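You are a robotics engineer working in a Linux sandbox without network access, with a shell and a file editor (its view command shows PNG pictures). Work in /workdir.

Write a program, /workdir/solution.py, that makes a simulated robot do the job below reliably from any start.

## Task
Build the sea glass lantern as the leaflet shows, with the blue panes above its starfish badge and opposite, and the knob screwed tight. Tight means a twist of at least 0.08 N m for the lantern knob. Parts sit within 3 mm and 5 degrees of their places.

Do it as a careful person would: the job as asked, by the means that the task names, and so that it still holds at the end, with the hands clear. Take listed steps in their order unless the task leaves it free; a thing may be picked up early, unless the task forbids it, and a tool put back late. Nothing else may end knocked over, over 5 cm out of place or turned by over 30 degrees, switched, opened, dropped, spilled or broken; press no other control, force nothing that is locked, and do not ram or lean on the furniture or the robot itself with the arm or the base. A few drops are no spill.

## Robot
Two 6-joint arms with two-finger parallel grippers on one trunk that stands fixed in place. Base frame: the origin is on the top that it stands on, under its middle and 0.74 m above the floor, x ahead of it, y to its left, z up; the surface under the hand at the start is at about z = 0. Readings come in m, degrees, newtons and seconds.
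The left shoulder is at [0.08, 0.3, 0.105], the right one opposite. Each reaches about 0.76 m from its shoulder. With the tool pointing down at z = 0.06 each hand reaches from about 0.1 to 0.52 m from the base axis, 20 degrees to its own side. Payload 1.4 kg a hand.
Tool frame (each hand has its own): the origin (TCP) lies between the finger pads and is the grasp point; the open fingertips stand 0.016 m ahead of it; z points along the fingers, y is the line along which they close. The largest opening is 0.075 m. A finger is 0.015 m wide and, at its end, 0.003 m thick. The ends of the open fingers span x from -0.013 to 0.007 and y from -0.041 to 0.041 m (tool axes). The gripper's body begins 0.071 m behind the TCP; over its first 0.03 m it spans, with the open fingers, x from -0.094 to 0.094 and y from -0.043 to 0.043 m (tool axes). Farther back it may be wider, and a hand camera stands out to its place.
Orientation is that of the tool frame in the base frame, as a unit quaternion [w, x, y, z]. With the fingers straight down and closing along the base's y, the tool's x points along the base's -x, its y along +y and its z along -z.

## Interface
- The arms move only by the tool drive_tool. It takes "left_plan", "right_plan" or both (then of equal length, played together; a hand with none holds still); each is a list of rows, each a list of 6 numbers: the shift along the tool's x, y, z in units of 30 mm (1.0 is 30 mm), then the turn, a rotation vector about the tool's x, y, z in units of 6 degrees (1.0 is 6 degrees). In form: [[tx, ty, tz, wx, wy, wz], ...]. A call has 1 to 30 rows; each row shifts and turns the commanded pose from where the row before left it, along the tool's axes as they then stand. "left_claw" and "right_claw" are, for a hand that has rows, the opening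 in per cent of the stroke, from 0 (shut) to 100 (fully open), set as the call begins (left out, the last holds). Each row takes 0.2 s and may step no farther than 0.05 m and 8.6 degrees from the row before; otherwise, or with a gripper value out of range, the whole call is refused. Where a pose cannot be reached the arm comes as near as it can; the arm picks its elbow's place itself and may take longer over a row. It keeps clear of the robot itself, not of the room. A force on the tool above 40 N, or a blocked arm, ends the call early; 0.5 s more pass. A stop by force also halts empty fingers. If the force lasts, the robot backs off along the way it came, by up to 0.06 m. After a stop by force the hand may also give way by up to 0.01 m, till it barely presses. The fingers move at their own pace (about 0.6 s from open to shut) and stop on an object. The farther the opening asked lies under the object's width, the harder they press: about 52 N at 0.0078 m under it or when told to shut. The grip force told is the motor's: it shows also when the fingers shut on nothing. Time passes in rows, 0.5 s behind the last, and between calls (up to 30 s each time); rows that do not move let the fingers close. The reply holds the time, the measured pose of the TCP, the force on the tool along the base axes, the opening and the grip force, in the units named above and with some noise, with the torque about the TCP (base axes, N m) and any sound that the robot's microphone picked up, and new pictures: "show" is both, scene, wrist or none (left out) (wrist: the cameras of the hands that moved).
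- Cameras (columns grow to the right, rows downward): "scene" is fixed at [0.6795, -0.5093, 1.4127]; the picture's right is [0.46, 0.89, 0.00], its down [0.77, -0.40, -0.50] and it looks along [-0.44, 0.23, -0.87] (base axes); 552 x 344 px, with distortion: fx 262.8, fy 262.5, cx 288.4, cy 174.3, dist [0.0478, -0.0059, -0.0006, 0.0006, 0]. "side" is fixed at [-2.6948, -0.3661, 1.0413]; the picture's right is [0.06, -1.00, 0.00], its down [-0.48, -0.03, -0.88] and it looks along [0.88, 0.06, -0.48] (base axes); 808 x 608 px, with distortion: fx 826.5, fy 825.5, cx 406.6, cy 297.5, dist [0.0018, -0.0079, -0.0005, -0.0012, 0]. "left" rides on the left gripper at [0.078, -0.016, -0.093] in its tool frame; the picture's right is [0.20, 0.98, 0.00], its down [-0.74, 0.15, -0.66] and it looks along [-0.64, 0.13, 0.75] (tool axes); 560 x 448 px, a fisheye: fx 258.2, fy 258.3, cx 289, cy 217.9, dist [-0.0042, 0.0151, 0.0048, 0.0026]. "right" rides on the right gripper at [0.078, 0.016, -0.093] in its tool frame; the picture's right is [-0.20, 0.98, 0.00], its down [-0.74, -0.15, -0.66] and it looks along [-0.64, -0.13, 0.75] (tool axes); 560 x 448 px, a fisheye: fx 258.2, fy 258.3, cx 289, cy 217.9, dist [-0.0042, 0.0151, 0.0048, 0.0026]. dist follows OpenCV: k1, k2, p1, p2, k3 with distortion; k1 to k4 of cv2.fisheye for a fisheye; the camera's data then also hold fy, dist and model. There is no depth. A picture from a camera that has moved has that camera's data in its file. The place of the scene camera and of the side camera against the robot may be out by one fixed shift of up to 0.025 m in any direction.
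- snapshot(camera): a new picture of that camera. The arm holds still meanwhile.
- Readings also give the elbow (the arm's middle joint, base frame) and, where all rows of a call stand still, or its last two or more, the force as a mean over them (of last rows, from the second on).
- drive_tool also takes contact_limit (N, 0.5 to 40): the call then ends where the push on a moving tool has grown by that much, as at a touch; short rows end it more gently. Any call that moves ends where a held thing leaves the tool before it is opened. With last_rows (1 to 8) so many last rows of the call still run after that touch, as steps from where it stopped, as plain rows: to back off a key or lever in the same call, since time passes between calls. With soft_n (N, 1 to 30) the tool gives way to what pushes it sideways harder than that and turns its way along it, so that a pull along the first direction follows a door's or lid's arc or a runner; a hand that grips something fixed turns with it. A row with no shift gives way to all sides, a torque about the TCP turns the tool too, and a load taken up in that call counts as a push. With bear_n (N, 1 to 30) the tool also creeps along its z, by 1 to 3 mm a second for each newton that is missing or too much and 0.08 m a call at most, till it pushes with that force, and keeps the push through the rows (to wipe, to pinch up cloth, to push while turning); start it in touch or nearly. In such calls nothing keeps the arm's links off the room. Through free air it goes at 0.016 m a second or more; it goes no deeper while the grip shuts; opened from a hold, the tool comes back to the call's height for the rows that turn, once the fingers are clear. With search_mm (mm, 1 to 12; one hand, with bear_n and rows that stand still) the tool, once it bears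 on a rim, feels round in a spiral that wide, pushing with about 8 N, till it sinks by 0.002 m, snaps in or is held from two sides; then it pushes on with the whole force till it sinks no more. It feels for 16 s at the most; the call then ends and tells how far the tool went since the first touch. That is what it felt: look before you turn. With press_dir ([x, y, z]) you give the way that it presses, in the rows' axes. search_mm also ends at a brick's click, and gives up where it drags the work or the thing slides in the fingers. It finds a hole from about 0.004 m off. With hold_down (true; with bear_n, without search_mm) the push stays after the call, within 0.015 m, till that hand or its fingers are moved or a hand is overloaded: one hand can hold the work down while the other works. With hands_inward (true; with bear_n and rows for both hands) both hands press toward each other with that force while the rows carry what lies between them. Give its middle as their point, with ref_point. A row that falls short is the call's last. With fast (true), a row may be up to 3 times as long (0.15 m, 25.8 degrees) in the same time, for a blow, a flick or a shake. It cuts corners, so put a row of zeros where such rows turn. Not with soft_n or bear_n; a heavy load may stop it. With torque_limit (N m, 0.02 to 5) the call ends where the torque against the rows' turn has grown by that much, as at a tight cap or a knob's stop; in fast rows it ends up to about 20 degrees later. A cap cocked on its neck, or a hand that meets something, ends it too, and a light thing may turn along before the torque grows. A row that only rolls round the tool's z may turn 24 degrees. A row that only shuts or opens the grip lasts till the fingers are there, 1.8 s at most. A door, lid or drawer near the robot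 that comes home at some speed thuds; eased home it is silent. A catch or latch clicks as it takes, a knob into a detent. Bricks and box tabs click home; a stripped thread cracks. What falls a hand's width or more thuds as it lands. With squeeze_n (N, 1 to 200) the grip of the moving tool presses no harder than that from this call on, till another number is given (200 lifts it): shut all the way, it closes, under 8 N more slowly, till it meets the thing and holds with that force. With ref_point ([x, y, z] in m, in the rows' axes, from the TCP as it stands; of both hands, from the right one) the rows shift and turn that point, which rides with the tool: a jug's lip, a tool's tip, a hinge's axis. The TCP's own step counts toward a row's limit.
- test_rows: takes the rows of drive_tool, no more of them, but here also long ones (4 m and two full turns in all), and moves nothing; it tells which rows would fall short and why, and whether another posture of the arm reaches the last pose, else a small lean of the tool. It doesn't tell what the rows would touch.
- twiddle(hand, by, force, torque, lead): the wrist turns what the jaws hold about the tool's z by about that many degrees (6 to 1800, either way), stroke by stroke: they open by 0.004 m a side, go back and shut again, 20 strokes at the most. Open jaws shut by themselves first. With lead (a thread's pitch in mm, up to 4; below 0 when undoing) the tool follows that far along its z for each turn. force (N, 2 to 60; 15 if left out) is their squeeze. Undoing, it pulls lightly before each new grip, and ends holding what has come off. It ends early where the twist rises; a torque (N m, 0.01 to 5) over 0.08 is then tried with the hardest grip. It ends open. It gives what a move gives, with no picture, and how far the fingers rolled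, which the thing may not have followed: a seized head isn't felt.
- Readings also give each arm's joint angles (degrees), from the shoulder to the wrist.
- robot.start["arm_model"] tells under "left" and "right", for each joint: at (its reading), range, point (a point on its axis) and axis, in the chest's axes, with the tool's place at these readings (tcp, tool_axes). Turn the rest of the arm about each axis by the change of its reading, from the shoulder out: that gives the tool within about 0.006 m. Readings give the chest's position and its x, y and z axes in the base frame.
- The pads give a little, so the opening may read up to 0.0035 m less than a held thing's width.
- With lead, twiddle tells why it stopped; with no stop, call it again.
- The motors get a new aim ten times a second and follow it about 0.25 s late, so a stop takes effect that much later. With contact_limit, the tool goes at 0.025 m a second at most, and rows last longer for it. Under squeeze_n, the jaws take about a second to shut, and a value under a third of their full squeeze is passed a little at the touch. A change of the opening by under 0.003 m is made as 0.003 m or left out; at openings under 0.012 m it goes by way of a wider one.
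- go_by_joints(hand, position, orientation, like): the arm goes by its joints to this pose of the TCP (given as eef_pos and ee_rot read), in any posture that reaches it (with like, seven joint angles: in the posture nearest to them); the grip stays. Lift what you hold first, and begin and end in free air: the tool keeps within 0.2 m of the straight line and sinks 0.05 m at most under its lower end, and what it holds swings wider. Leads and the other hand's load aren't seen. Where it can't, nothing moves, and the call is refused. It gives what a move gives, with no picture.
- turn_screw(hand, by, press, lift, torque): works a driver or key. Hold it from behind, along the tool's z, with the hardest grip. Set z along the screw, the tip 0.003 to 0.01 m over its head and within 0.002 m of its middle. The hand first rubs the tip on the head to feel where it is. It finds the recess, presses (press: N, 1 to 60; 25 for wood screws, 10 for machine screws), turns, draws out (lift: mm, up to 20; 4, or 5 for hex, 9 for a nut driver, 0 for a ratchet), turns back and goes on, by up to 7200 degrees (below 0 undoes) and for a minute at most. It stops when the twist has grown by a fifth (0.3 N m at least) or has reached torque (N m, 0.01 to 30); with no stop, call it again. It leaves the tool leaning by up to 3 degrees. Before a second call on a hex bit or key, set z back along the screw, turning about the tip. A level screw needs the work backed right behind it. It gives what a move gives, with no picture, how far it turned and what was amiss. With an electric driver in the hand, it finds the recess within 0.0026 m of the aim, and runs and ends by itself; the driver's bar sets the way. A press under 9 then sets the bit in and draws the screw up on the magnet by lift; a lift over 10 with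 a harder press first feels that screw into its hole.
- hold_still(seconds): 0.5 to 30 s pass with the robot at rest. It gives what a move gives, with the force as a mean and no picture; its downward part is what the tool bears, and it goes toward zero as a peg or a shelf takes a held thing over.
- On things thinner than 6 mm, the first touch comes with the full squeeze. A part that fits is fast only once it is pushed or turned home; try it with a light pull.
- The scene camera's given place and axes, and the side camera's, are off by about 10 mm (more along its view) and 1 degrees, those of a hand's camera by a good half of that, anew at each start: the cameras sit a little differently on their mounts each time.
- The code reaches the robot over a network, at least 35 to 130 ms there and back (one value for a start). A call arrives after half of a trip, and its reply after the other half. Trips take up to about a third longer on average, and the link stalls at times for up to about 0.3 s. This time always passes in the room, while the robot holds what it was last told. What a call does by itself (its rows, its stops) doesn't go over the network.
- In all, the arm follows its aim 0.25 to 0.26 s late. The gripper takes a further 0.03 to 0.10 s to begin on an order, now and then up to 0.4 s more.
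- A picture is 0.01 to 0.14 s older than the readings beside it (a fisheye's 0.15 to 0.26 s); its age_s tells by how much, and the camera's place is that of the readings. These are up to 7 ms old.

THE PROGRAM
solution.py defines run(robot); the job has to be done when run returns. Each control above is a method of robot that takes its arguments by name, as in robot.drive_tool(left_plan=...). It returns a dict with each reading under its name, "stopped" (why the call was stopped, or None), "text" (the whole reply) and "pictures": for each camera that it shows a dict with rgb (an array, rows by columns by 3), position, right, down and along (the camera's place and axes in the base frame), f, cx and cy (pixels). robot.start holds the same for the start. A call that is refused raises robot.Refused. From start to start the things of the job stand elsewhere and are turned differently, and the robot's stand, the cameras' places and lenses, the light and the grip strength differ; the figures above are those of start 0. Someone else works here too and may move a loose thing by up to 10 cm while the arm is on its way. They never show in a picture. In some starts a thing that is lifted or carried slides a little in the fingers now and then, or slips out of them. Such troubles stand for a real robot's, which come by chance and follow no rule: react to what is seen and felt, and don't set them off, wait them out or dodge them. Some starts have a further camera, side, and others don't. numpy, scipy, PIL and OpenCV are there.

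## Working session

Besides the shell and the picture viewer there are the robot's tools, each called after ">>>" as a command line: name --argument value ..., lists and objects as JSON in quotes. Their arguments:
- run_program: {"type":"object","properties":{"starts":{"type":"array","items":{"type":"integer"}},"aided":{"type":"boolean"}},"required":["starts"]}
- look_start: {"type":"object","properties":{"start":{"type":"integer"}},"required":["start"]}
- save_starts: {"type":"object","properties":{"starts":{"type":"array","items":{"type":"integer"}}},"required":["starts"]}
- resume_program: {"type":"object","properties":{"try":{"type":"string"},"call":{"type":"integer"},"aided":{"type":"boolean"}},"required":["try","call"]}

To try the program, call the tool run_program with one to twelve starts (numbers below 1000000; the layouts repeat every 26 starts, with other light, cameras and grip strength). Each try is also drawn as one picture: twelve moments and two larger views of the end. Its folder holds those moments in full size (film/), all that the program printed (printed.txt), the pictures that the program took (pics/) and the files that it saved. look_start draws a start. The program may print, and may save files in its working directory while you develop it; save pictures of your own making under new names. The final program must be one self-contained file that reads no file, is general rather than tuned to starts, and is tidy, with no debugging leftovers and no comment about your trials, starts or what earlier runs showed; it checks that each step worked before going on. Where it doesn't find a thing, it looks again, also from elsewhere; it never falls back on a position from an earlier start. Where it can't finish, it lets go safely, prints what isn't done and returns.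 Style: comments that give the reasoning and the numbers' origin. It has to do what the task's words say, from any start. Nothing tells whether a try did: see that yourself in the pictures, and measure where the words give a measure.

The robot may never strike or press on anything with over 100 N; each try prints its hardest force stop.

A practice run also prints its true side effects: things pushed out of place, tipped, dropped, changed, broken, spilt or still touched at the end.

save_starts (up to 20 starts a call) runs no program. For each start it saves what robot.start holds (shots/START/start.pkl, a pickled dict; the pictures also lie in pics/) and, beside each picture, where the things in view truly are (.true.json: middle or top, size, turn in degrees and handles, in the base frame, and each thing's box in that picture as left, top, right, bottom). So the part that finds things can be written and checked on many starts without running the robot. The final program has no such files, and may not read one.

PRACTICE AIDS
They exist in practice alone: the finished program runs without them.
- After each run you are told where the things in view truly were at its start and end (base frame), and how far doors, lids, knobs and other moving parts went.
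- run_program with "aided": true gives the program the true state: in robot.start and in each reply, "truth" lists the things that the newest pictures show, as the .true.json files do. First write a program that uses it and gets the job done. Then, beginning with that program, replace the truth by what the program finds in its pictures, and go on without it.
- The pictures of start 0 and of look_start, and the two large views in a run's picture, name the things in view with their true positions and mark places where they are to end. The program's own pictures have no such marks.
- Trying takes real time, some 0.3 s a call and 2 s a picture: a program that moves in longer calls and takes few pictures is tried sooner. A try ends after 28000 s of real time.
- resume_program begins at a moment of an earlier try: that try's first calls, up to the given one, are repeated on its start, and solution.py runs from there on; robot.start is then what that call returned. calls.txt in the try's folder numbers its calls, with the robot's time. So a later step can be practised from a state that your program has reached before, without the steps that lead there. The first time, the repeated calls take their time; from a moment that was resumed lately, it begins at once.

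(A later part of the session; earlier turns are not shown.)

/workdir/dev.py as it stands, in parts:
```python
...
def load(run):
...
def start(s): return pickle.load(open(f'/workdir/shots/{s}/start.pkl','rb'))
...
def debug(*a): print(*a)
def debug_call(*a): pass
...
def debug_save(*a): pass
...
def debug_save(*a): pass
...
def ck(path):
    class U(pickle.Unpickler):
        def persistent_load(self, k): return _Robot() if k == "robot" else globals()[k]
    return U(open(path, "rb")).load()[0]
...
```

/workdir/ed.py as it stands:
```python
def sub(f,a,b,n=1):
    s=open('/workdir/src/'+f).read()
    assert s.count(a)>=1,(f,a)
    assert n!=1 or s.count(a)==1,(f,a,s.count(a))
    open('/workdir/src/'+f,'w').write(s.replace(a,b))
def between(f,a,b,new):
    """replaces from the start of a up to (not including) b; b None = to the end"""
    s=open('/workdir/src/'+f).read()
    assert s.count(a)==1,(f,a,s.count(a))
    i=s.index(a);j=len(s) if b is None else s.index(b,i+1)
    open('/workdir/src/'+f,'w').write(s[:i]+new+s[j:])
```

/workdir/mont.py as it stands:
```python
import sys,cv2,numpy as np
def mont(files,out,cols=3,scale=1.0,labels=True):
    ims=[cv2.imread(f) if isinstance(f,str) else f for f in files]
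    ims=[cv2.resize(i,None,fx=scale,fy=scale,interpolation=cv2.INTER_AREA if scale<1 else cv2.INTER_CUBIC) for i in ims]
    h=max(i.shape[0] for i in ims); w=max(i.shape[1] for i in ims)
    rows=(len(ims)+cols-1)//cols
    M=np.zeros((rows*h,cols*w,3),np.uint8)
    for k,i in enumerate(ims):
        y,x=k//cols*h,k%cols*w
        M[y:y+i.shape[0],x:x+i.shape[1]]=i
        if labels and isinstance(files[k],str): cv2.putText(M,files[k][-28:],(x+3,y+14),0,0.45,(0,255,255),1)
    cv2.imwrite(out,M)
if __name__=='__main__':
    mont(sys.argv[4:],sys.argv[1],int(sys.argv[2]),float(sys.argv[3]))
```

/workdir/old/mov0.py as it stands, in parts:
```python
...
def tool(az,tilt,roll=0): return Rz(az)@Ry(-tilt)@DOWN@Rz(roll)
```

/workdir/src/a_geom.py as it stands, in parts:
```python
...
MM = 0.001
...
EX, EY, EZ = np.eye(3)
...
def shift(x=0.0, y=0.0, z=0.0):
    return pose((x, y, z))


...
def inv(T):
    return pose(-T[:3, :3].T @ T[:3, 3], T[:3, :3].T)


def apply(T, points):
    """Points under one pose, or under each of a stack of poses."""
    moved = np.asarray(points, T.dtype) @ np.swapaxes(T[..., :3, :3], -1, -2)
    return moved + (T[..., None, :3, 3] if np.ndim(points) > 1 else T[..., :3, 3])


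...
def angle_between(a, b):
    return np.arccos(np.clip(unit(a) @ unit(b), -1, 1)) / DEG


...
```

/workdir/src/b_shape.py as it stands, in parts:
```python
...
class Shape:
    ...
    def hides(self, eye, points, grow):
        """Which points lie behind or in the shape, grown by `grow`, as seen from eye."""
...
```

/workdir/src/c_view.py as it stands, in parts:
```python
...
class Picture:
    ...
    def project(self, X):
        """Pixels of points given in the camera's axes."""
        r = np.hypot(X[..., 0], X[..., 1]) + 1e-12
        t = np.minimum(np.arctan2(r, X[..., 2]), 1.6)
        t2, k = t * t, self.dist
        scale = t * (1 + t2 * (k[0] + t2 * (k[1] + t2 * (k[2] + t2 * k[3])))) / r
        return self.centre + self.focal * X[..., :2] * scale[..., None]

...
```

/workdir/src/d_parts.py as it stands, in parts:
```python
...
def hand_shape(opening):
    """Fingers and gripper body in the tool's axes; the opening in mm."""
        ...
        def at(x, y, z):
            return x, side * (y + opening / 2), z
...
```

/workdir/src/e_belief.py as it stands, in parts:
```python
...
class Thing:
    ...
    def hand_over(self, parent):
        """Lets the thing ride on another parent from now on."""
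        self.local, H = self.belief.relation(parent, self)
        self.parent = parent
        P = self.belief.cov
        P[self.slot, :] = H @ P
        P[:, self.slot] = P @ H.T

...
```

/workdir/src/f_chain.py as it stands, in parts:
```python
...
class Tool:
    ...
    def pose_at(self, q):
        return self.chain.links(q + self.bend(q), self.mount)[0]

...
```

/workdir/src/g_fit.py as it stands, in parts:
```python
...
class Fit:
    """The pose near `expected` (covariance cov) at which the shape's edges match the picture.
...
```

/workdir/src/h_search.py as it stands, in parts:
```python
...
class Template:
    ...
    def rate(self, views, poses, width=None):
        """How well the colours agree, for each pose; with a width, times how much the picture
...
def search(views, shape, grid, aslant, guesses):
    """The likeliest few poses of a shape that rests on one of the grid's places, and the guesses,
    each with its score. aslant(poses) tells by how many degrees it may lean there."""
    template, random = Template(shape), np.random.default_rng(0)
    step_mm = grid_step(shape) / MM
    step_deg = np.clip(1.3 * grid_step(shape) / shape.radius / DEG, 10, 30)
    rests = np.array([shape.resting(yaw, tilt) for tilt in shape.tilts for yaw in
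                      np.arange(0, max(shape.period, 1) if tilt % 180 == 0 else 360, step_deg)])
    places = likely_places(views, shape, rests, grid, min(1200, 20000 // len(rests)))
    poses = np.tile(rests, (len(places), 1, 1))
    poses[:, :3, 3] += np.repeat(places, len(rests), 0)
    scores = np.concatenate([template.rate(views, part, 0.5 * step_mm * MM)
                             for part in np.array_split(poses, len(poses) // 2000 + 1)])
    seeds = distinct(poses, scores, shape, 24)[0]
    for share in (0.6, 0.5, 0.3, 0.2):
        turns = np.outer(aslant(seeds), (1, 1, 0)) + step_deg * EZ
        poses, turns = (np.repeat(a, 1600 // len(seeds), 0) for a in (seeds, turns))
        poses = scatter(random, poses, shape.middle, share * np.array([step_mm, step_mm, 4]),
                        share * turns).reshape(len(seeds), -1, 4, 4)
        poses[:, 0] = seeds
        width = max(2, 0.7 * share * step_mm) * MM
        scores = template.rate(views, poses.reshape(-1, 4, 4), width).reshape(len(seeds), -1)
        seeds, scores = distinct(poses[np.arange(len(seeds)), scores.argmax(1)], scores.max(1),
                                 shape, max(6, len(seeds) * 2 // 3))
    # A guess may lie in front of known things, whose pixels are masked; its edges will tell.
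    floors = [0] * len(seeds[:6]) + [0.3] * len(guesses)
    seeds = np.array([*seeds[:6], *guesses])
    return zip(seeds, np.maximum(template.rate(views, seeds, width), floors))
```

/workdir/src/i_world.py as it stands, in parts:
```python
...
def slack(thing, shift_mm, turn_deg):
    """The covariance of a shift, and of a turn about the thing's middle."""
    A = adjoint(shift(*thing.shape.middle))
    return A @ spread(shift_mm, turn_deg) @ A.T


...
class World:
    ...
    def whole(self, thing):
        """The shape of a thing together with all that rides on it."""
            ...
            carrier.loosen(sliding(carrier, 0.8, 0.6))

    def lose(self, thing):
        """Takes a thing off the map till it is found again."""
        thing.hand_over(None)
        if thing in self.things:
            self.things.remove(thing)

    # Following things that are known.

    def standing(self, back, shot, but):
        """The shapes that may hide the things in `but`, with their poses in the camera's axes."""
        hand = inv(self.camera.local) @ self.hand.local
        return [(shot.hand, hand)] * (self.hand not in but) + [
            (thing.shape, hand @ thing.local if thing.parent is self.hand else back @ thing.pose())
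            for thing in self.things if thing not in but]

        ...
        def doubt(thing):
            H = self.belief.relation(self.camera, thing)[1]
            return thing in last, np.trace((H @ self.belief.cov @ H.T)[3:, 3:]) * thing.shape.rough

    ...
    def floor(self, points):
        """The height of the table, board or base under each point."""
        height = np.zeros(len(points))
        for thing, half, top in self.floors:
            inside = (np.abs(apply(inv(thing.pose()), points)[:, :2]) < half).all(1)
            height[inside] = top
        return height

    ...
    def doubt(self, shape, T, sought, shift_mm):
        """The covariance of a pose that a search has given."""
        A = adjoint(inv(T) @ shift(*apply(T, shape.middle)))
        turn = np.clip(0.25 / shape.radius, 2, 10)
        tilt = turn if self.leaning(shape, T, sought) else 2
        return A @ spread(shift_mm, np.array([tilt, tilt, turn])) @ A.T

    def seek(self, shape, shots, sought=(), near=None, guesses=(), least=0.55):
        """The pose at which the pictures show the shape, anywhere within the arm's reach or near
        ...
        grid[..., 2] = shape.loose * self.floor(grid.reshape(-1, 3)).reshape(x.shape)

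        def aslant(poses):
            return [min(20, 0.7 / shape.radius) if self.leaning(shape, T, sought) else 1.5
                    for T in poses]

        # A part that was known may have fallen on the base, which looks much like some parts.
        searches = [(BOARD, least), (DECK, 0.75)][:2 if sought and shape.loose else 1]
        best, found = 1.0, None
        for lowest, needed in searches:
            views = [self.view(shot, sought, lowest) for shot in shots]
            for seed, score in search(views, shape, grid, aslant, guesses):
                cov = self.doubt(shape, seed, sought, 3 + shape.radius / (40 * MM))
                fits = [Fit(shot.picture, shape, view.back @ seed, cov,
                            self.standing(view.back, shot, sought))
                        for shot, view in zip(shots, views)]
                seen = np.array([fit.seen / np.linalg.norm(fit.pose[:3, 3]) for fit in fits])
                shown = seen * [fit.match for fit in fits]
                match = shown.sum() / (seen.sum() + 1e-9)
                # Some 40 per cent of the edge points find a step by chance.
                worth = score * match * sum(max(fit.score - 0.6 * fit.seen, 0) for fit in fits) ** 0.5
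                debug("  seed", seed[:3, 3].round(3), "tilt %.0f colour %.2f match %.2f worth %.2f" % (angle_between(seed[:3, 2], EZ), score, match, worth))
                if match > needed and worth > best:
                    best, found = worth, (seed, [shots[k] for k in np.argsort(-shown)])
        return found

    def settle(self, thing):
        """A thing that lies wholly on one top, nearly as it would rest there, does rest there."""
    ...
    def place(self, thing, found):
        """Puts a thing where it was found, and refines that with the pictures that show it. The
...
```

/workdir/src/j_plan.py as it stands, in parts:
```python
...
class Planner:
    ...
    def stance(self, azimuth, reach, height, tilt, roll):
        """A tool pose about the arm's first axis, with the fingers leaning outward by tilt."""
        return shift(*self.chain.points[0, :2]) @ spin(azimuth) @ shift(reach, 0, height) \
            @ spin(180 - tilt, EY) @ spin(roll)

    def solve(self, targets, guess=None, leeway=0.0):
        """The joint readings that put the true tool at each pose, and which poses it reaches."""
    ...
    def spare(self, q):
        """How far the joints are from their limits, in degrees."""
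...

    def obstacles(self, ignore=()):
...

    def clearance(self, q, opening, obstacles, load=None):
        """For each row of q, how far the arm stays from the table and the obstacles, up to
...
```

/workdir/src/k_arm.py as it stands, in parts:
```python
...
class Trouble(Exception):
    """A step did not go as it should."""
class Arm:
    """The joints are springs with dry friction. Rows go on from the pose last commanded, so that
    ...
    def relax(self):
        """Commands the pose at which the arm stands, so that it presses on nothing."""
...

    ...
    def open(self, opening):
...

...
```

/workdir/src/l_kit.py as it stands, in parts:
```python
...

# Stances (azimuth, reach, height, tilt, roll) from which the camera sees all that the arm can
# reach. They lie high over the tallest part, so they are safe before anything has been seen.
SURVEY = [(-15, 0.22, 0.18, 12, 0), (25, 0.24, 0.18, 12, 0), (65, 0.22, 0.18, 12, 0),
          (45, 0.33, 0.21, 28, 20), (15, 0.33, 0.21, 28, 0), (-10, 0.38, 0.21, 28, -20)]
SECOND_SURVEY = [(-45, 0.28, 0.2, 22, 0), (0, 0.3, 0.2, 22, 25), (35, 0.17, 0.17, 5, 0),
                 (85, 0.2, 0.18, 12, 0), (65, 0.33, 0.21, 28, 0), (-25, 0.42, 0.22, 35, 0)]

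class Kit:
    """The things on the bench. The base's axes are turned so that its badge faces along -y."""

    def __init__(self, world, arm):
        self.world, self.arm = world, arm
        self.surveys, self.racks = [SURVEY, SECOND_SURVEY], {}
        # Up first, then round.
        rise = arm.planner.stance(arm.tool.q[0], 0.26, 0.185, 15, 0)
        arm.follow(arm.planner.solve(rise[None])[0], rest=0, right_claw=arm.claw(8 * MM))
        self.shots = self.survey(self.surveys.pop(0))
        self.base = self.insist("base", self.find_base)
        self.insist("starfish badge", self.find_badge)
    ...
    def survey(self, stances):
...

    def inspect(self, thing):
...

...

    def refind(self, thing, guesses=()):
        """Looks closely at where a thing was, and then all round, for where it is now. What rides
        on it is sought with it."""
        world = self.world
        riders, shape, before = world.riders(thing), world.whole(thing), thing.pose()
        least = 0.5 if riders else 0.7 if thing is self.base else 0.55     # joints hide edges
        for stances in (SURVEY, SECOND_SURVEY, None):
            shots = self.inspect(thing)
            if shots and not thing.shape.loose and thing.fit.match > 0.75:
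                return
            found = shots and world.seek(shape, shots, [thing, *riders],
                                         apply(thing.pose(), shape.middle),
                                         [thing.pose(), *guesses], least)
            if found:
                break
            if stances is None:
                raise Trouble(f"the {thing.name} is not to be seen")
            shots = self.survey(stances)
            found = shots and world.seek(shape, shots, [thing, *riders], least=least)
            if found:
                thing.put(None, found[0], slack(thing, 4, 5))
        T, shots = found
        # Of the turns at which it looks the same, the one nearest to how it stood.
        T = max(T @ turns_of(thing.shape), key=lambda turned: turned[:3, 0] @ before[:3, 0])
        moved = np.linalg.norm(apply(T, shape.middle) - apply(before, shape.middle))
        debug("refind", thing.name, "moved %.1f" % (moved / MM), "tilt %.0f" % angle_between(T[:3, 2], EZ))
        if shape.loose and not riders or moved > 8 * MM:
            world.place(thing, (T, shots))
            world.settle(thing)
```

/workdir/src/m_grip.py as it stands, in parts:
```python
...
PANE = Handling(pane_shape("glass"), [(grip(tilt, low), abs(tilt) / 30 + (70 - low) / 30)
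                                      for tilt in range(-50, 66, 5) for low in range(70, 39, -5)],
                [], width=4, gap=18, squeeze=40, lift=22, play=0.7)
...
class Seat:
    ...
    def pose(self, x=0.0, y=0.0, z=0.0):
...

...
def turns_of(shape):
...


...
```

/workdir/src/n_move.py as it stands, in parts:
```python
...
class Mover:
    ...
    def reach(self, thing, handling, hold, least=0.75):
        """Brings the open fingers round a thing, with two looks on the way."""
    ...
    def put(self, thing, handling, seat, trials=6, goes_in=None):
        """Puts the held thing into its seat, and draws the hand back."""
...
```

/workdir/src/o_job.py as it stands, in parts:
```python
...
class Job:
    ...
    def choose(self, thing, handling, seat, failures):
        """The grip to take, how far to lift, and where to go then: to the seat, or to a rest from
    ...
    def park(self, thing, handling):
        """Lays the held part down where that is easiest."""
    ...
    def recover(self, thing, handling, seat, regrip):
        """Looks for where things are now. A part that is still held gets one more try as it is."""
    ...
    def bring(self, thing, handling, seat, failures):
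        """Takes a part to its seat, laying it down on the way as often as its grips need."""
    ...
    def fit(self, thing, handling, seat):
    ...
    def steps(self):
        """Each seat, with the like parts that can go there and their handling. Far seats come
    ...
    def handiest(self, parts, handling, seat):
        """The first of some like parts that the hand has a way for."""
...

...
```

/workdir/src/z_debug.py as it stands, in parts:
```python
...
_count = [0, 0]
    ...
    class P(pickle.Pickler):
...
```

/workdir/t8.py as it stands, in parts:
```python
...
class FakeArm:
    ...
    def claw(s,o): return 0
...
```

View /workdir/v/a.png

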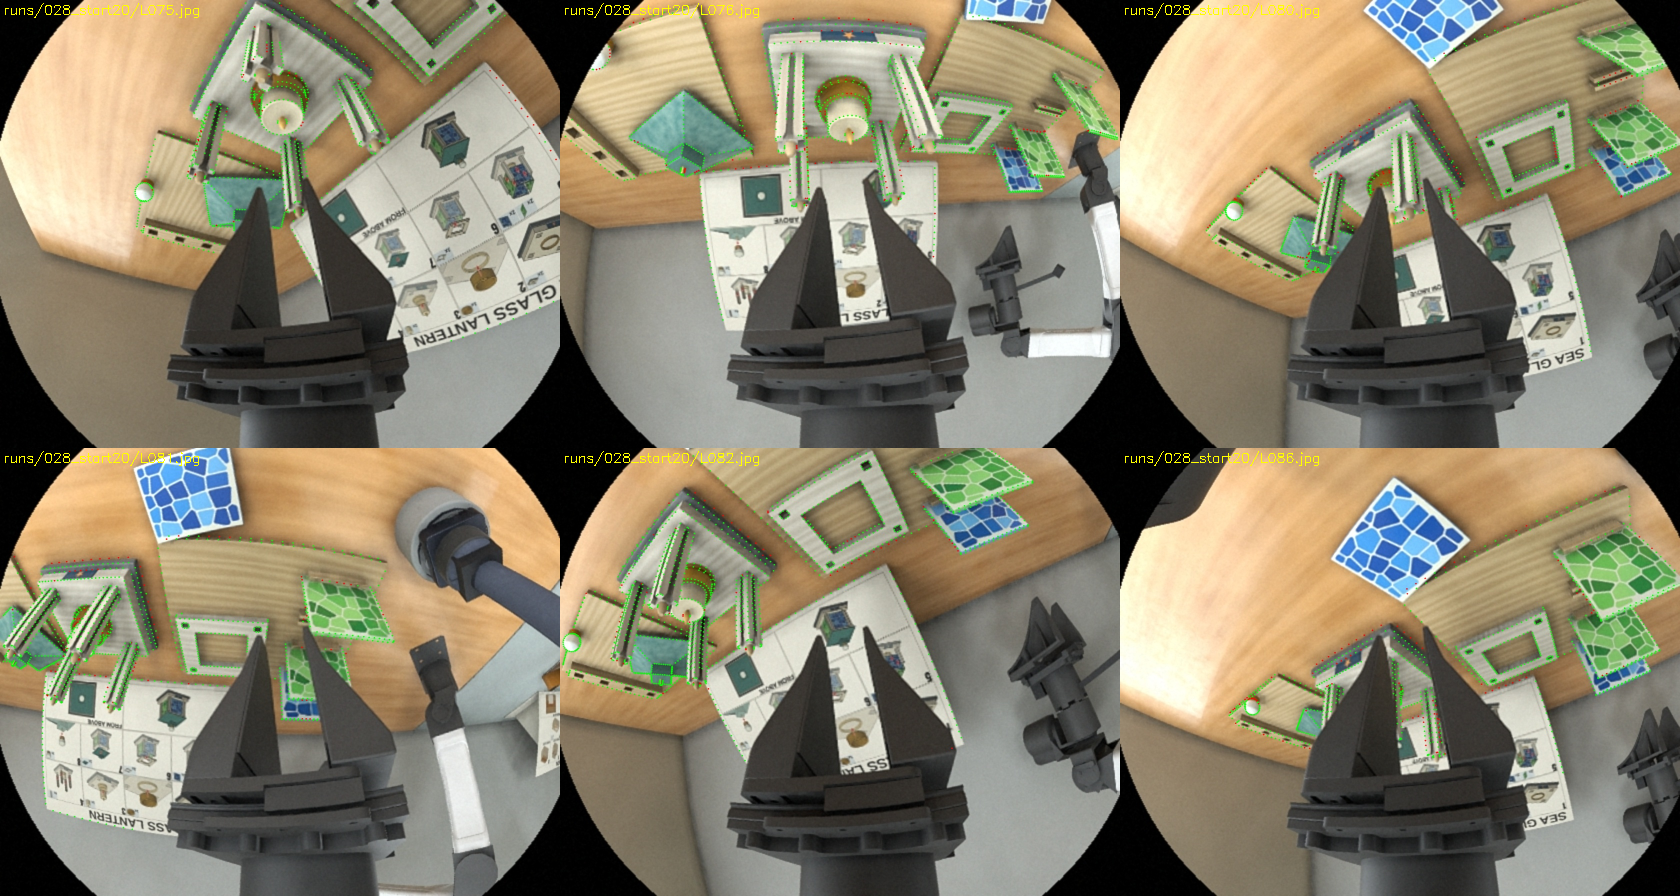

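View /workdir/start0/pics/000_scene.png

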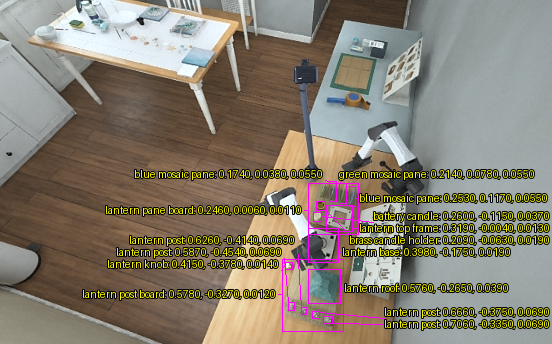

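```bash
cd /workdir; cp -r src old/src_ctx10
cat > t47.py <<'E'
"""coverage of the surveys, with the lantern built"""
from dev import *
job=ck('runs/029_start156/ck_12.pkl');w=job.world;P=job.planner
d=pickle.load(open('runs/029_start156/L117.pkl','rb'));pic=Picture(d['data'])
x,y=np.meshgrid(np.arange(-0.05,0.75,0.015),np.arange(-0.75,0.3,0.015))
G=np.c_[x.ravel(),y.ravel(),0*x.ravel()];G[:,2]=w.floor(G)+0.014
foot=w.chain.points[0];r=np.linalg.norm((G-foot)[:,:2],axis=1)
az=np.degrees(np.arctan2(*(G-foot)[:,1::-1].T))
want=(r>0.09)&(r<0.62)&(az>-60)&(az<100)&(G[:,2]<0.03)&((G[:,0]+G[:,1])/2**.5<0.31)
occ=[(t.shape,inv(t.pose())) for t in w.things if t.name not in('knob',) and 'board' not in t.name]
hs=hand_shape(42.)
def cover(q):
    T=w.tool.pose_at(q);C=T@w.camera.local;X=apply(inv(C),G)
    px=pic.project(X);ok=(X[:,2]>0.2*np.linalg.norm(X,axis=1))&(np.linalg.norm(X,axis=1)<0.5)
    for dx in np.eye(3)[:2]*0.03:
        for s in(1,-1): ok&=pic.at(pic.valid,pic.project(apply(inv(C),G+s*dx)))>0
    for sh,I in occ+[(hs,inv(T))]:
        k=np.flatnonzero(ok); ok[k]&=~sh.hides(apply(I,C[:3,3]),apply(I,G[k]),2*MM)
    return ok
def qs(st):
    q,ok=P.solve(np.array([P.stance(*s) for s in st]));return q,ok&(P.clearance(q,0.042,P.obstacles())>0.02)
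def show(c):
    im=np.where(want,np.minimum(c,3),-1).reshape(x.shape)
    for row in im.T[::-2]: print(''.join(' .123'[v+1] for v in row[::-1]))
if __name__=='__main__':
    q,ok=qs(SURVEY);print(ok);c1=sum(cover(a) for a in q[ok]);show(c1)
    q,ok=qs(SECOND_SURVEY);print(ok);c2=sum(cover(a) for a in q[ok]);show(c1+c2)
    print(P.limits)
E
python t47.py
```

```text
[ True  True  True  True False  True]
                                                                      
                                                                      
                                                                      
                                  11111111111111111                   
                                1112222111111111111111111             
                              111112222212222212222211111111          
                            11111122222222222223332222221111111       
                          1111111122222332222233333322211111111111    
                        11...111111222233322333333333321111111111111  
                      2211..... .1122233333333333333322221111111111111
                    322221...     .1223333321222233322222212222221....
                  3333331..         .12333212222222111122332111111....
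                223333333             .3322222222211222221111111111...
              2222233333333         .3322222222222222221111111111111..
            3332222233333333.     .3332222222222222211111111111111111.
          33333333222333322223. .3333322222222222211111111111111111   
        3333333332222222222222222222212222222221111111111111111       
      222233222222222222222222221111......111111111111111111          
    111.11111112222222222221111111...........11111111111              
  .............11122222111111111................11111                 
..1111111111111111111111111111........   ........                     
..11111111111111111111111111.......         ..                        
..1111111111111111111111111.......                                    
..11111111111111111111111.........                                    
..1111111111111111111111..                                            
...111111111111                                                       
...1                                                                  
[ True  True False  True  True  True]
                                                                      
                                                                      
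                                                                      
                                  23333332223333332                   
                                2223333333333333333333222             
                              111223333333333333333333333333          
                            11111123333333333333333333333333333       
                          1111111122233333333333333333333333333322    
                        22...111111222233333333333333333333333322223  
                      3322..... .1122233333333333333333333333322233333
                    333332...     .12333333333333333333333333333332222
                  3333332..         .233333333333333333333333333332222
                333333333             .3333333333333333333333333333222
              3333333333333         .333333333333333333333333333333311
            3333333333333333.     .33323333333333333333333333333323332
          33333333333333333333. .3333322233333333333333333333333322   
        3333333333333333333333333322212222233332222333333333333       
      333333333333333333333333332211......111112222223333333          
    233222222223333333333332222221...........11111111122              
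  112222222222122233333222222222................11111                 
1123333333333333222222222222221.......   ........                     
112333333333333222222222222211.....         ..                        
11233333333333222222222222211.....                                    
11222222222221111222222221111.....                                    
11222222222222222222222211                                            
111222223332222                                                       
1112                                                                  
[[-145.5  170.5]
 [ -85.5  115.5]
 [  24.   172.5]
 [ -85.5   85.5]
 [  15.   165. ]
 [-115.5  115.5]]
```

```bash
cd /workdir; cat > t48.py <<'E'
from t47 import *
q,ok=qs(SURVEY);c1=sum(cover(a) for a in q[ok])
C=[(a,r_,h,t,ro) for a in range(-45,100,15) for r_,h,t in [(.15,.17,-10),(.18,.17,-15),(.2,.17,-25),(.2,.17,-5),(.25,.17,-15),(.28,.2,22),(.33,.21,28),(.38,.21,28),(.42,.22,35),(.3,.18,10)] for ro in (-60,-30,0,30,60)]
q,ok=qs(C);ok&=P.spare(q)>4;print(ok.sum(),{c[1:4] for c,o in zip(C,ok) if o})
C=[c for c,o in zip(C,ok) if o];q=q[ok]
cov=np.array([cover(a) for a in q])
wt=want*np.where(r<0.45,1,0.4)
c=c1.copy()
for k in range(7):
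    gain=(cov*(wt*np.choose(np.minimum(c,3),[1,0.3,0.03,0]))).sum(1);b=gain.argmax();c=c+cov[b];print(C[b],q[b].round(0),gain[b].round(1))
    if k==5: show(c)
E
time python t48.py
```

```text
213 {(0.38, 0.21, 28), (0.42, 0.22, 35), (0.3, 0.18, 10), (0.33, 0.21, 28), (0.28, 0.2, 22)}
(75, 0.3, 0.18, 10, 60) [67.  3. 88. 75. 86. 55.] 190.8
(-30, 0.28, 0.2, 22, 60) [-39. -11.  98.  67.  85.  54.] 106.0
(90, 0.28, 0.2, 22, 60) [ 81. -11.  99.  67.  84.  54.] 73.5
(0, 0.3, 0.18, 10, 60) [-8.  3. 88. 75. 87. 55.] 42.2
(-30, 0.3, 0.18, 10, -30) [-26.   7.  84.  76.  89. -24.] 21.7
(45, 0.42, 0.22, 35, 60) [38.  8. 81. 53. 84. 57.] 16.3
                                                                      
                                                                      
                                                                      
                                  22222222222223333                   
                                2233333322222223333333333             
                              123333333333333323333333333322          
                            23333333333333333333333333333332222       
                          2333332233333333333333333333333333222333    
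                        22111322222333333333333333333333333333333333  
                      33221111. .2233333333333333333333333333333333322
                    33333211.     .23333333333333333333333333333321111
                  33333331.         .233333333333333333333332222221111
                333333333             .3333333333333333333333333333222
              3333333333333         .333333333333333333333333333333322
            3333333333333333.     .33333333333333333333333333333333332
          33333333333333333333. .3333333333333333333333333333333333   
        3333333333333333333333333333333333333333333333333333333       
      333333333333333333333333333333232222333333333333333333          
    2221333333333333333333333333332222222233233333333333              
  222211122222233333333333333333222222222212222233333                 
22333333333333333333333333333322222211   11122222                     
22333333333333333333333333332222222         22                        
2233333333333333333333333332222222                                    
22333333333322222222222221111111..                                    
22333322222222222222222211                                            
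111222222222222                                                       
1112                                                                  
(90, 0.28, 0.2, 22, 60) [ 81. -11.  99.  67.  84.  54.] 10.4
real	0m1.836s
user	0m1.907s
sys	0m0.175s
```

```bash
cd /workdir; cat ed.py build.py exp/x13.py; cat src/e_belief.py | sed -n 30,90p; sed -n 1,176p src/b_shape.py | grep -n "def " 
```

```text
def sub(f,a,b,n=1):
    s=open('/workdir/src/'+f).read()
    assert s.count(a)>=1,(f,a)
    assert n!=1 or s.count(a)==1,(f,a,s.count(a))
    open('/workdir/src/'+f,'w').write(s.replace(a,b))
def between(f,a,b,new):
    """replaces from the start of a up to (not including) b; b None = to the end"""
    s=open('/workdir/src/'+f).read()
    assert s.count(a)==1,(f,a,s.count(a))
    i=s.index(a);j=len(s) if b is None else s.index(b,i+1)
    open('/workdir/src/'+f,'w').write(s[:i]+new+s[j:])
"""build.py [final|extra.py ...]: joins src/[a-y]_*.py into solution.py"""
import glob,sys,re
text=''.join(open(f).read() for f in sorted(glob.glob('/workdir/src/[a-y]_*.py')))
if sys.argv[1:]==['final']:
    text=''.join(l for l in text.splitlines(True) if not re.match(r'\s*debug(_\w+)?\(',l))
else:
    text+=open('/workdir/src/z_debug.py').read()+''.join('\n\n'+open(f).read() for f in sys.argv[1:])
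compile(text,'solution.py','exec')
open('/workdir/solution.py','w').write(text)
print(len(text.splitlines()),'lines')
_arrive, _hit = Mover.arrive, []


def arrive(self, thing, handling, seat):
    let_go = _arrive(self, thing, handling, seat)
    if "pane" in thing.name and thing not in _hit and seat.entry > 0.05:
        _hit.append(thing)
        error = 1.8 * (-1) ** int(self.arm.reply["time"] * 10)
        corner = np.array([np.sign(self.hold(thing)[0, 2]) * -42.5, 0, 94]) * MM
        thing.local = thing.local @ shift(*corner) @ spin(error * np.sign(corner[0]), EY) @ shift(*-corner)
        debug("INJECT", error, "let go", let_go)
    return let_go


Mover.arrive = arrive
_miss = debug_miss
_last = []
_take = Arm.take


def take(self, reply):
    _take(self, reply)
    if reply.get("truth"):
        _last[:] = [reply["truth"]]


Arm.take = take


def debug_miss(tag, thing, seat):
    _miss(tag, thing, seat)
    if tag in ("inspected", "left") and _last:
        truth = _last[0]["things"] if isinstance(_last[0], dict) else _last[0]
        debug("TRUTH", [(t["name"], t["centre"][2], t["tilt"]) for t in truth if np.linalg.norm(np.subtract(t["centre"], seat.pose()[:3, 3])[:2]) < 0.02])
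    def learn(self, gain, info, pull):
        """Takes in a measurement of gain @ state, given in information form."""
        PH = self.cov @ gain.T
        K = PH @ np.linalg.inv(np.eye(len(info)) + info @ gain @ PH)
        step = K @ pull
        self.cov -= K @ info @ PH.T
        self.cov = (self.cov + self.cov.T) / 2
        for member in self.members:
            member.nudge(step[member.slot])


class Thing:
    """A pose that rides on a parent (None: the table), with a shape."""

    def __init__(self, belief, name, shape, parent=None, local=np.eye(4), cov=np.zeros((6, 6))):
        self.belief, self.name, self.shape = belief, name, shape
        self.parent, self.local = parent, local
        self.slot = belief.add(self, cov)

    def nudge(self, step):
        self.local = self.local @ from_twist(step)

    def pose(self):
        return self.local if self.parent is None else self.parent.pose() @ self.local

    def gain(self):
        if self.parent is None:
            H = np.zeros((6, len(self.belief.cov)))
        else:
            H = adjoint(inv(self.local)) @ self.parent.gain()
        H[:, self.slot] += np.eye(6)
        return H

    def put(self, parent, local, cov):
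        """Forgets where the thing was."""
        self.parent, self.local = parent, local
        self.belief.cov[self.slot, :] = self.belief.cov[:, self.slot] = 0
        self.loosen(cov)

    def loosen(self, cov):
        self.belief.cov[self.slot, self.slot] += cov

    def turn(self, T):
        """Takes other axes for a thing that looks the same in them."""
        self.local, A, P = self.local @ T, adjoint(inv(T)), self.belief.cov
        P[self.slot, :] = A @ P[self.slot, :]
        P[:, self.slot] = P[:, self.slot] @ A.T

    def hand_over(self, parent):
        """Lets the thing ride on another parent from now on."""
        self.local, H = self.belief.relation(parent, self)
        self.parent = parent
        P = self.belief.cov
        P[self.slot, :] = H @ P
        P[:, self.slot] = P @ H.T

    def confine(self, frame, local, cov):
        """Learns that the thing lies at `local` in a frame, within cov."""
        T, H = self.belief.relation(frame, self)
        info = np.linalg.inv(cov)
        self.belief.learn(H, info, info @ to_twist(inv(T) @ local))
13:    def __init__(self, paint="pale", period=90, tilts=(0,), rough=1):
26:    def solid(self, corners):
29:    def block(self, x, y, z):
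32:    def drum(self, *rims):
37:    def tube(self, inner, outer, z):
43:    def _add(self, points, tangents, dark):
50:    def edge(self, a, b, count, dark=(0, 0, 0)):
55:    def square(self, half, z, count, at=(0, 0), dark=0):
62:    def rectangle(self, x, y, z):
67:    def uprights(self, half, z, count):
71:    def circle(self, radius, z, count, dark=0):
76:    def shoulder(self, radius, z, count):
80:    def mantle(self, low, high, count):
84:    def include(self, other, T):
92:    def finish(self):
107:    def skin(self):
122:    def cloud(self):
127:    def resting(self, yaw, tilt):
132:    def edges(self, eye):
147:    def shows(self, eye, points, line):
156:    def hides(self, eye, points, grow):
173:    def distance(self, points):
```

```bash
cd /workdir; grep -n "lose(" src/*.py | grep -v close; python - <<'E'
from ed import *
between('l_kit.py','SECOND_SURVEY = [','\n\n\nclass Kit','''SECOND_SURVEY = [(-30, 0.3, 0.18, 10, -30), (-30, 0.28, 0.2, 22, 60), (0, 0.3, 0.18, 10, 60),
                 (45, 0.42, 0.22, 35, 60), (75, 0.3, 0.18, 10, 60), (90, 0.28, 0.2, 22, 60)]''')
sub('l_kit.py','''# Stances (azimuth, reach, height, tilt, roll) from which the camera sees all that the arm can
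# reach. They lie high over the tallest part, so they are safe before anything has been seen.''',
'''# Stances (azimuth, reach, height, tilt, roll) from which the camera sees all that the arm can
# reach; the second set also looks round the arm's own foot and behind the lantern. They lie high
# over the tallest part, so they are safe before anything has been seen.''')
between('l_kit.py','    def refind(self',None,'''    def refind(self, thing, guesses=()):
        """Looks closely at where a thing was, and then all round, for where it is now. What rides
        on it is sought with it. A find counts once a look aimed at it has borne it out."""
        world, surveys, seen = self.world, [SURVEY, SECOND_SURVEY], []
        riders, shape, before = world.riders(thing), world.whole(thing), thing.pose()
        least = 0.5 if riders else 0.7 if thing is self.base else 0.55     # joints hide edges
        for _ in range(6):
            shots, aim = self.inspect(thing), apply(thing.pose(), shape.middle)
            if shots and not thing.shape.loose and thing.fit.match > 0.75:
                return
            found = shots and world.seek(shape, shots, [thing, *riders], aim,
                                         [thing.pose(), *guesses], least)
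            if found and np.linalg.norm(apply(found[0], shape.middle) - aim) < 30 * MM:
                break
            while surveys and not found:
                seen += self.survey(surveys.pop(0))
                found = seen and world.seek(shape, seen, [thing, *riders], least=least)
            if not found:
                raise Trouble(f"the {thing.name} is not to be seen")
            thing.put(None, found[0], slack(thing, 4, 5))
        T, shots = found
        # Of the turns at which it looks the same, the one nearest to how it stood.
        T = max(T @ turns_of(thing.shape), key=lambda turned: turned[:3, 0] @ before[:3, 0])
        moved = np.linalg.norm(apply(T, shape.middle) - apply(before, shape.middle))
        debug("refind", thing.name, "moved %.1f" % (moved / MM), "tilt %.0f" % angle_between(T[:3, 2], EZ), "at", apply(T, shape.middle).round(3).tolist())
        if shape.loose and not riders or moved > 8 * MM:
            world.place(thing, (T, shots))
            world.settle(thing)
''')
between('i_world.py','    def lose(self','    # Following things','''    def lose(self, thing):
        """Takes a thing that has fallen off the map. The search for it starts on the table below."""
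        thing.hand_over(None)
        thing.local = shift(z=20 * MM - apply(thing.pose(), thing.shape.middle)[2]) @ thing.local
        self.things.remove(thing)

''')
between('i_world.py','        best, found = 1.0, None','        return found\n\n    def settle','''        best, found = 0.6, None
        for lowest, needed in searches:
            views = [self.view(shot, sought, lowest) for shot in shots]
            for seed, score, guessed in search(views, shape, grid, aslant, guesses):
                cov = self.doubt(shape, seed, sought, 3 + shape.radius / (40 * MM))
                fits = [Fit(shot.picture, shape, view.back @ seed, cov,
                            self.standing(view.back, shot, sought))
                        for shot, view in zip(shots, views)]
                seen = np.array([fit.seen / np.linalg.norm(fit.pose[:3, 3]) for fit in fits])
                shown = seen * [fit.match for fit in fits]
                match = shown.sum() / (seen.sum() + 1e-9)
                # Some 40 per cent of the edge points find a step by chance.
                surplus = sum(max(fit.score - 0.6 * fit.seen, 0) for fit in fits)
                # A guess may lie in front of known things, whose colours are masked out.
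                if guessed and match > 0.7:
                    score = max(score, 0.3)
                worth = score * match ** 2 * surplus ** 0.5
                debug("  seed", seed[:3, 3].round(3), "tilt %.0f colour %.2f match %.2f worth %.2f" % (angle_between(seed[:3, 2], EZ), score, match, worth))
                if match > needed and worth > best:
                    best, found = worth, (seed, [shots[k] for k in np.argsort(-shown)])
''')
between('h_search.py','    # A guess may lie in front',None,'''    guessed = [False] * len(seeds[:6]) + [True] * len(guesses)
    seeds = np.array([*seeds[:6], *guesses])
    return zip(seeds, template.rate(views, seeds, width), guessed)
''')
sub('h_search.py','''and the guesses,
    each with its score. aslant(poses) tells by how many degrees it may lean there."""''','''and the guesses,
    each with its score and whether it is a guess. aslant(poses) tells by how many degrees it may
    lean there."""''')
E
python - <<'E'
# how do old accepted finds fare under the new worth?
import glob,re
low=[]
for f in glob.glob('/workdir/runs/02[89]_*/log.txt'):
    grp=[]
    for l in open(f):
        m=re.match(r'\s+seed .* colour (\S+) match (\S+) worth (\S+)',l)
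        if m: grp.append(tuple(map(float,m.groups())))
        elif grp:
            if l.startswith('refind') :
                b=max(grp,key=lambda g:g[2]*g[1]); low.append((round(b[2]*b[1],2),b,l.strip(),f[-16:-8]))
            grp=[]
for x in sorted(low)[:16]: print(x)
E
```

```text
src/i_world.py:89:    def lose(self, thing):
src/k_arm.py:55:            self.world.lose(thing)
(0.65, (0.3, 0.55, 1.19), 'refind post moved 0.1 tilt 3', 'start157')
(0.7, (0.3, 0.56, 1.25), 'refind post moved 0.0 tilt 1', 'start157')
(0.93, (0.3, 0.65, 1.43), 'refind knob moved 83.1 tilt 0', 'start156')
(0.99, (0.28, 0.83, 1.19), 'refind knob moved 181.2 tilt 54', 'start156')
(1.02, (0.26, 1.0, 1.02), 'refind knob moved 0.0 tilt 15', 'start156')
(1.45, (0.3, 0.97, 1.49), 'refind green pane moved 5.5 tilt 0', 'start162')
(1.61, (0.3, 0.85, 1.9), 'refind blue pane moved 18.6 tilt 8', '_start14')
(1.88, (0.3, 0.97, 1.94), 'refind green pane moved 1.0 tilt 0', '_start23')
(2.02, (0.3, 0.99, 2.04), 'refind green pane moved 0.4 tilt 1', '_start19')
(2.16, (0.36, 0.79, 2.73), 'refind knob moved 1.6 tilt 179', 'start166')
(2.38, (0.26, 1.0, 2.38), 'refind knob moved 8.0 tilt 9', 'start169')
(2.42, (0.3, 0.97, 2.49), 'refind blue pane moved 3.8 tilt 2', '_start14')
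(2.42, (0.34, 0.83, 2.92), 'refind knob moved 2.5 tilt 148', 'start159')
(2.47, (0.33, 0.96, 2.57), 'refind blue pane moved 2.2 tilt 3', 'start162')
(2.49, (0.31, 0.84, 2.97), 'refind knob moved 0.1 tilt 135', 'start156')
(2.53, (0.32, 0.84, 3.01), 'refind knob moved 0.1 tilt 135', 'start156')
```

```bash
cd /workdir; python - <<'E'
from ed import *
sub('i_world.py','best, found = 0.6, None','best, found = 0.7, None')
E
cat > exp/x14.py <<'E'
# practice: parts are let go on purpose while carried, to try the recovery
TRIES = 5
_drop = {"armed": None}
_travel, _run, _take = Arm.travel, Arm.run, Arm.take
_truth = {}


def take(self, reply):
    _take(self, reply)
    truth = reply.get("truth")
    if truth:
        _truth["last"] = truth["things"] if isinstance(truth, dict) else truth


def travel(self, goal, opening=None, **options):
    _drop["now"] = bool(self.held) and self.held is _drop["armed"]
    try:
        _travel(self, goal, opening, **options)
    finally:
        _drop["now"] = False


def run_rows(self, aims, rest=0, **options):
    if not _drop.get("now") or len(aims) < 4:
        return _run(self, aims, rest, **options)
    _drop["now"], _drop["armed"] = False, None
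    k = _drop["random"].integers(1, len(aims))
    _run(self, aims[:k])
    thing, self.held = self.held, None
    debug("DROP", thing.name, "row", k, "of", len(aims), "at", thing.pose()[:3, 3].round(3).tolist(), "call", _count[0])
    _run(self, aims[k:k + 3], 0, right_claw=self.claw(self.opening + 6 * MM))
    self.relax()
    self.take(self.robot.hold_still(seconds=1))
    debug_call(self, [], {"hold": 1})
    self.world.lose(thing)
    debug_save(_drop["job"], "drop%d" % _count[0])
    raise Trouble(f"the {thing.name} slipped out of the fingers")


Arm.take, Arm.travel, Arm.run = take, travel, run_rows


def run(robot):
    job = _drop["job"] = Job(robot)
    random = _drop["random"] = np.random.default_rng(int(1e4 * abs(sum(robot.start["right_ft_force"]) + sum(robot.start["right_eef_pos"]))))
    job.kit = Kit(job.world, job.arm)
    job.todo = job.steps()
    chosen = {0 + random.integers(2), 2 + random.integers(3), 5, 6, 8, 10 + random.integers(2), 12}
    for k in range(13):
        parts, handling, seat = job.todo[0]
        if k in (7, 9):
            job.todo.pop(0)
            continue
        thing = job.handiest(parts, handling, seat)
        _drop["armed"] = thing if k in chosen else None
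        try:
            if handling is PANE:
                with suppress(Trouble):
                    job.bring(thing, handling, seat, 0)
                job.recover(thing, handling, seat, False)
                debug("LANDED", thing.name, thing.pose()[:3].round(3).tolist())
            else:
                job.fit(thing, handling, seat)
                debug("RESULT ok", thing.name, k in chosen)
        except Exception as trouble:
            debug("RESULT FAILED", thing.name, k in chosen, trouble, "" if isinstance(trouble, Trouble) else __import__("traceback").format_exc())
            if job.arm.held:
                with suppress(Trouble):
                    job.park(thing, handling)
            if k < 2:
                break
        parts.remove(thing)
        job.todo.pop(0)
        debug_save(job, str(k + 1))
    debug("DONE")
E
python build.py exp/x14.py
```

```text
2718 lines
```

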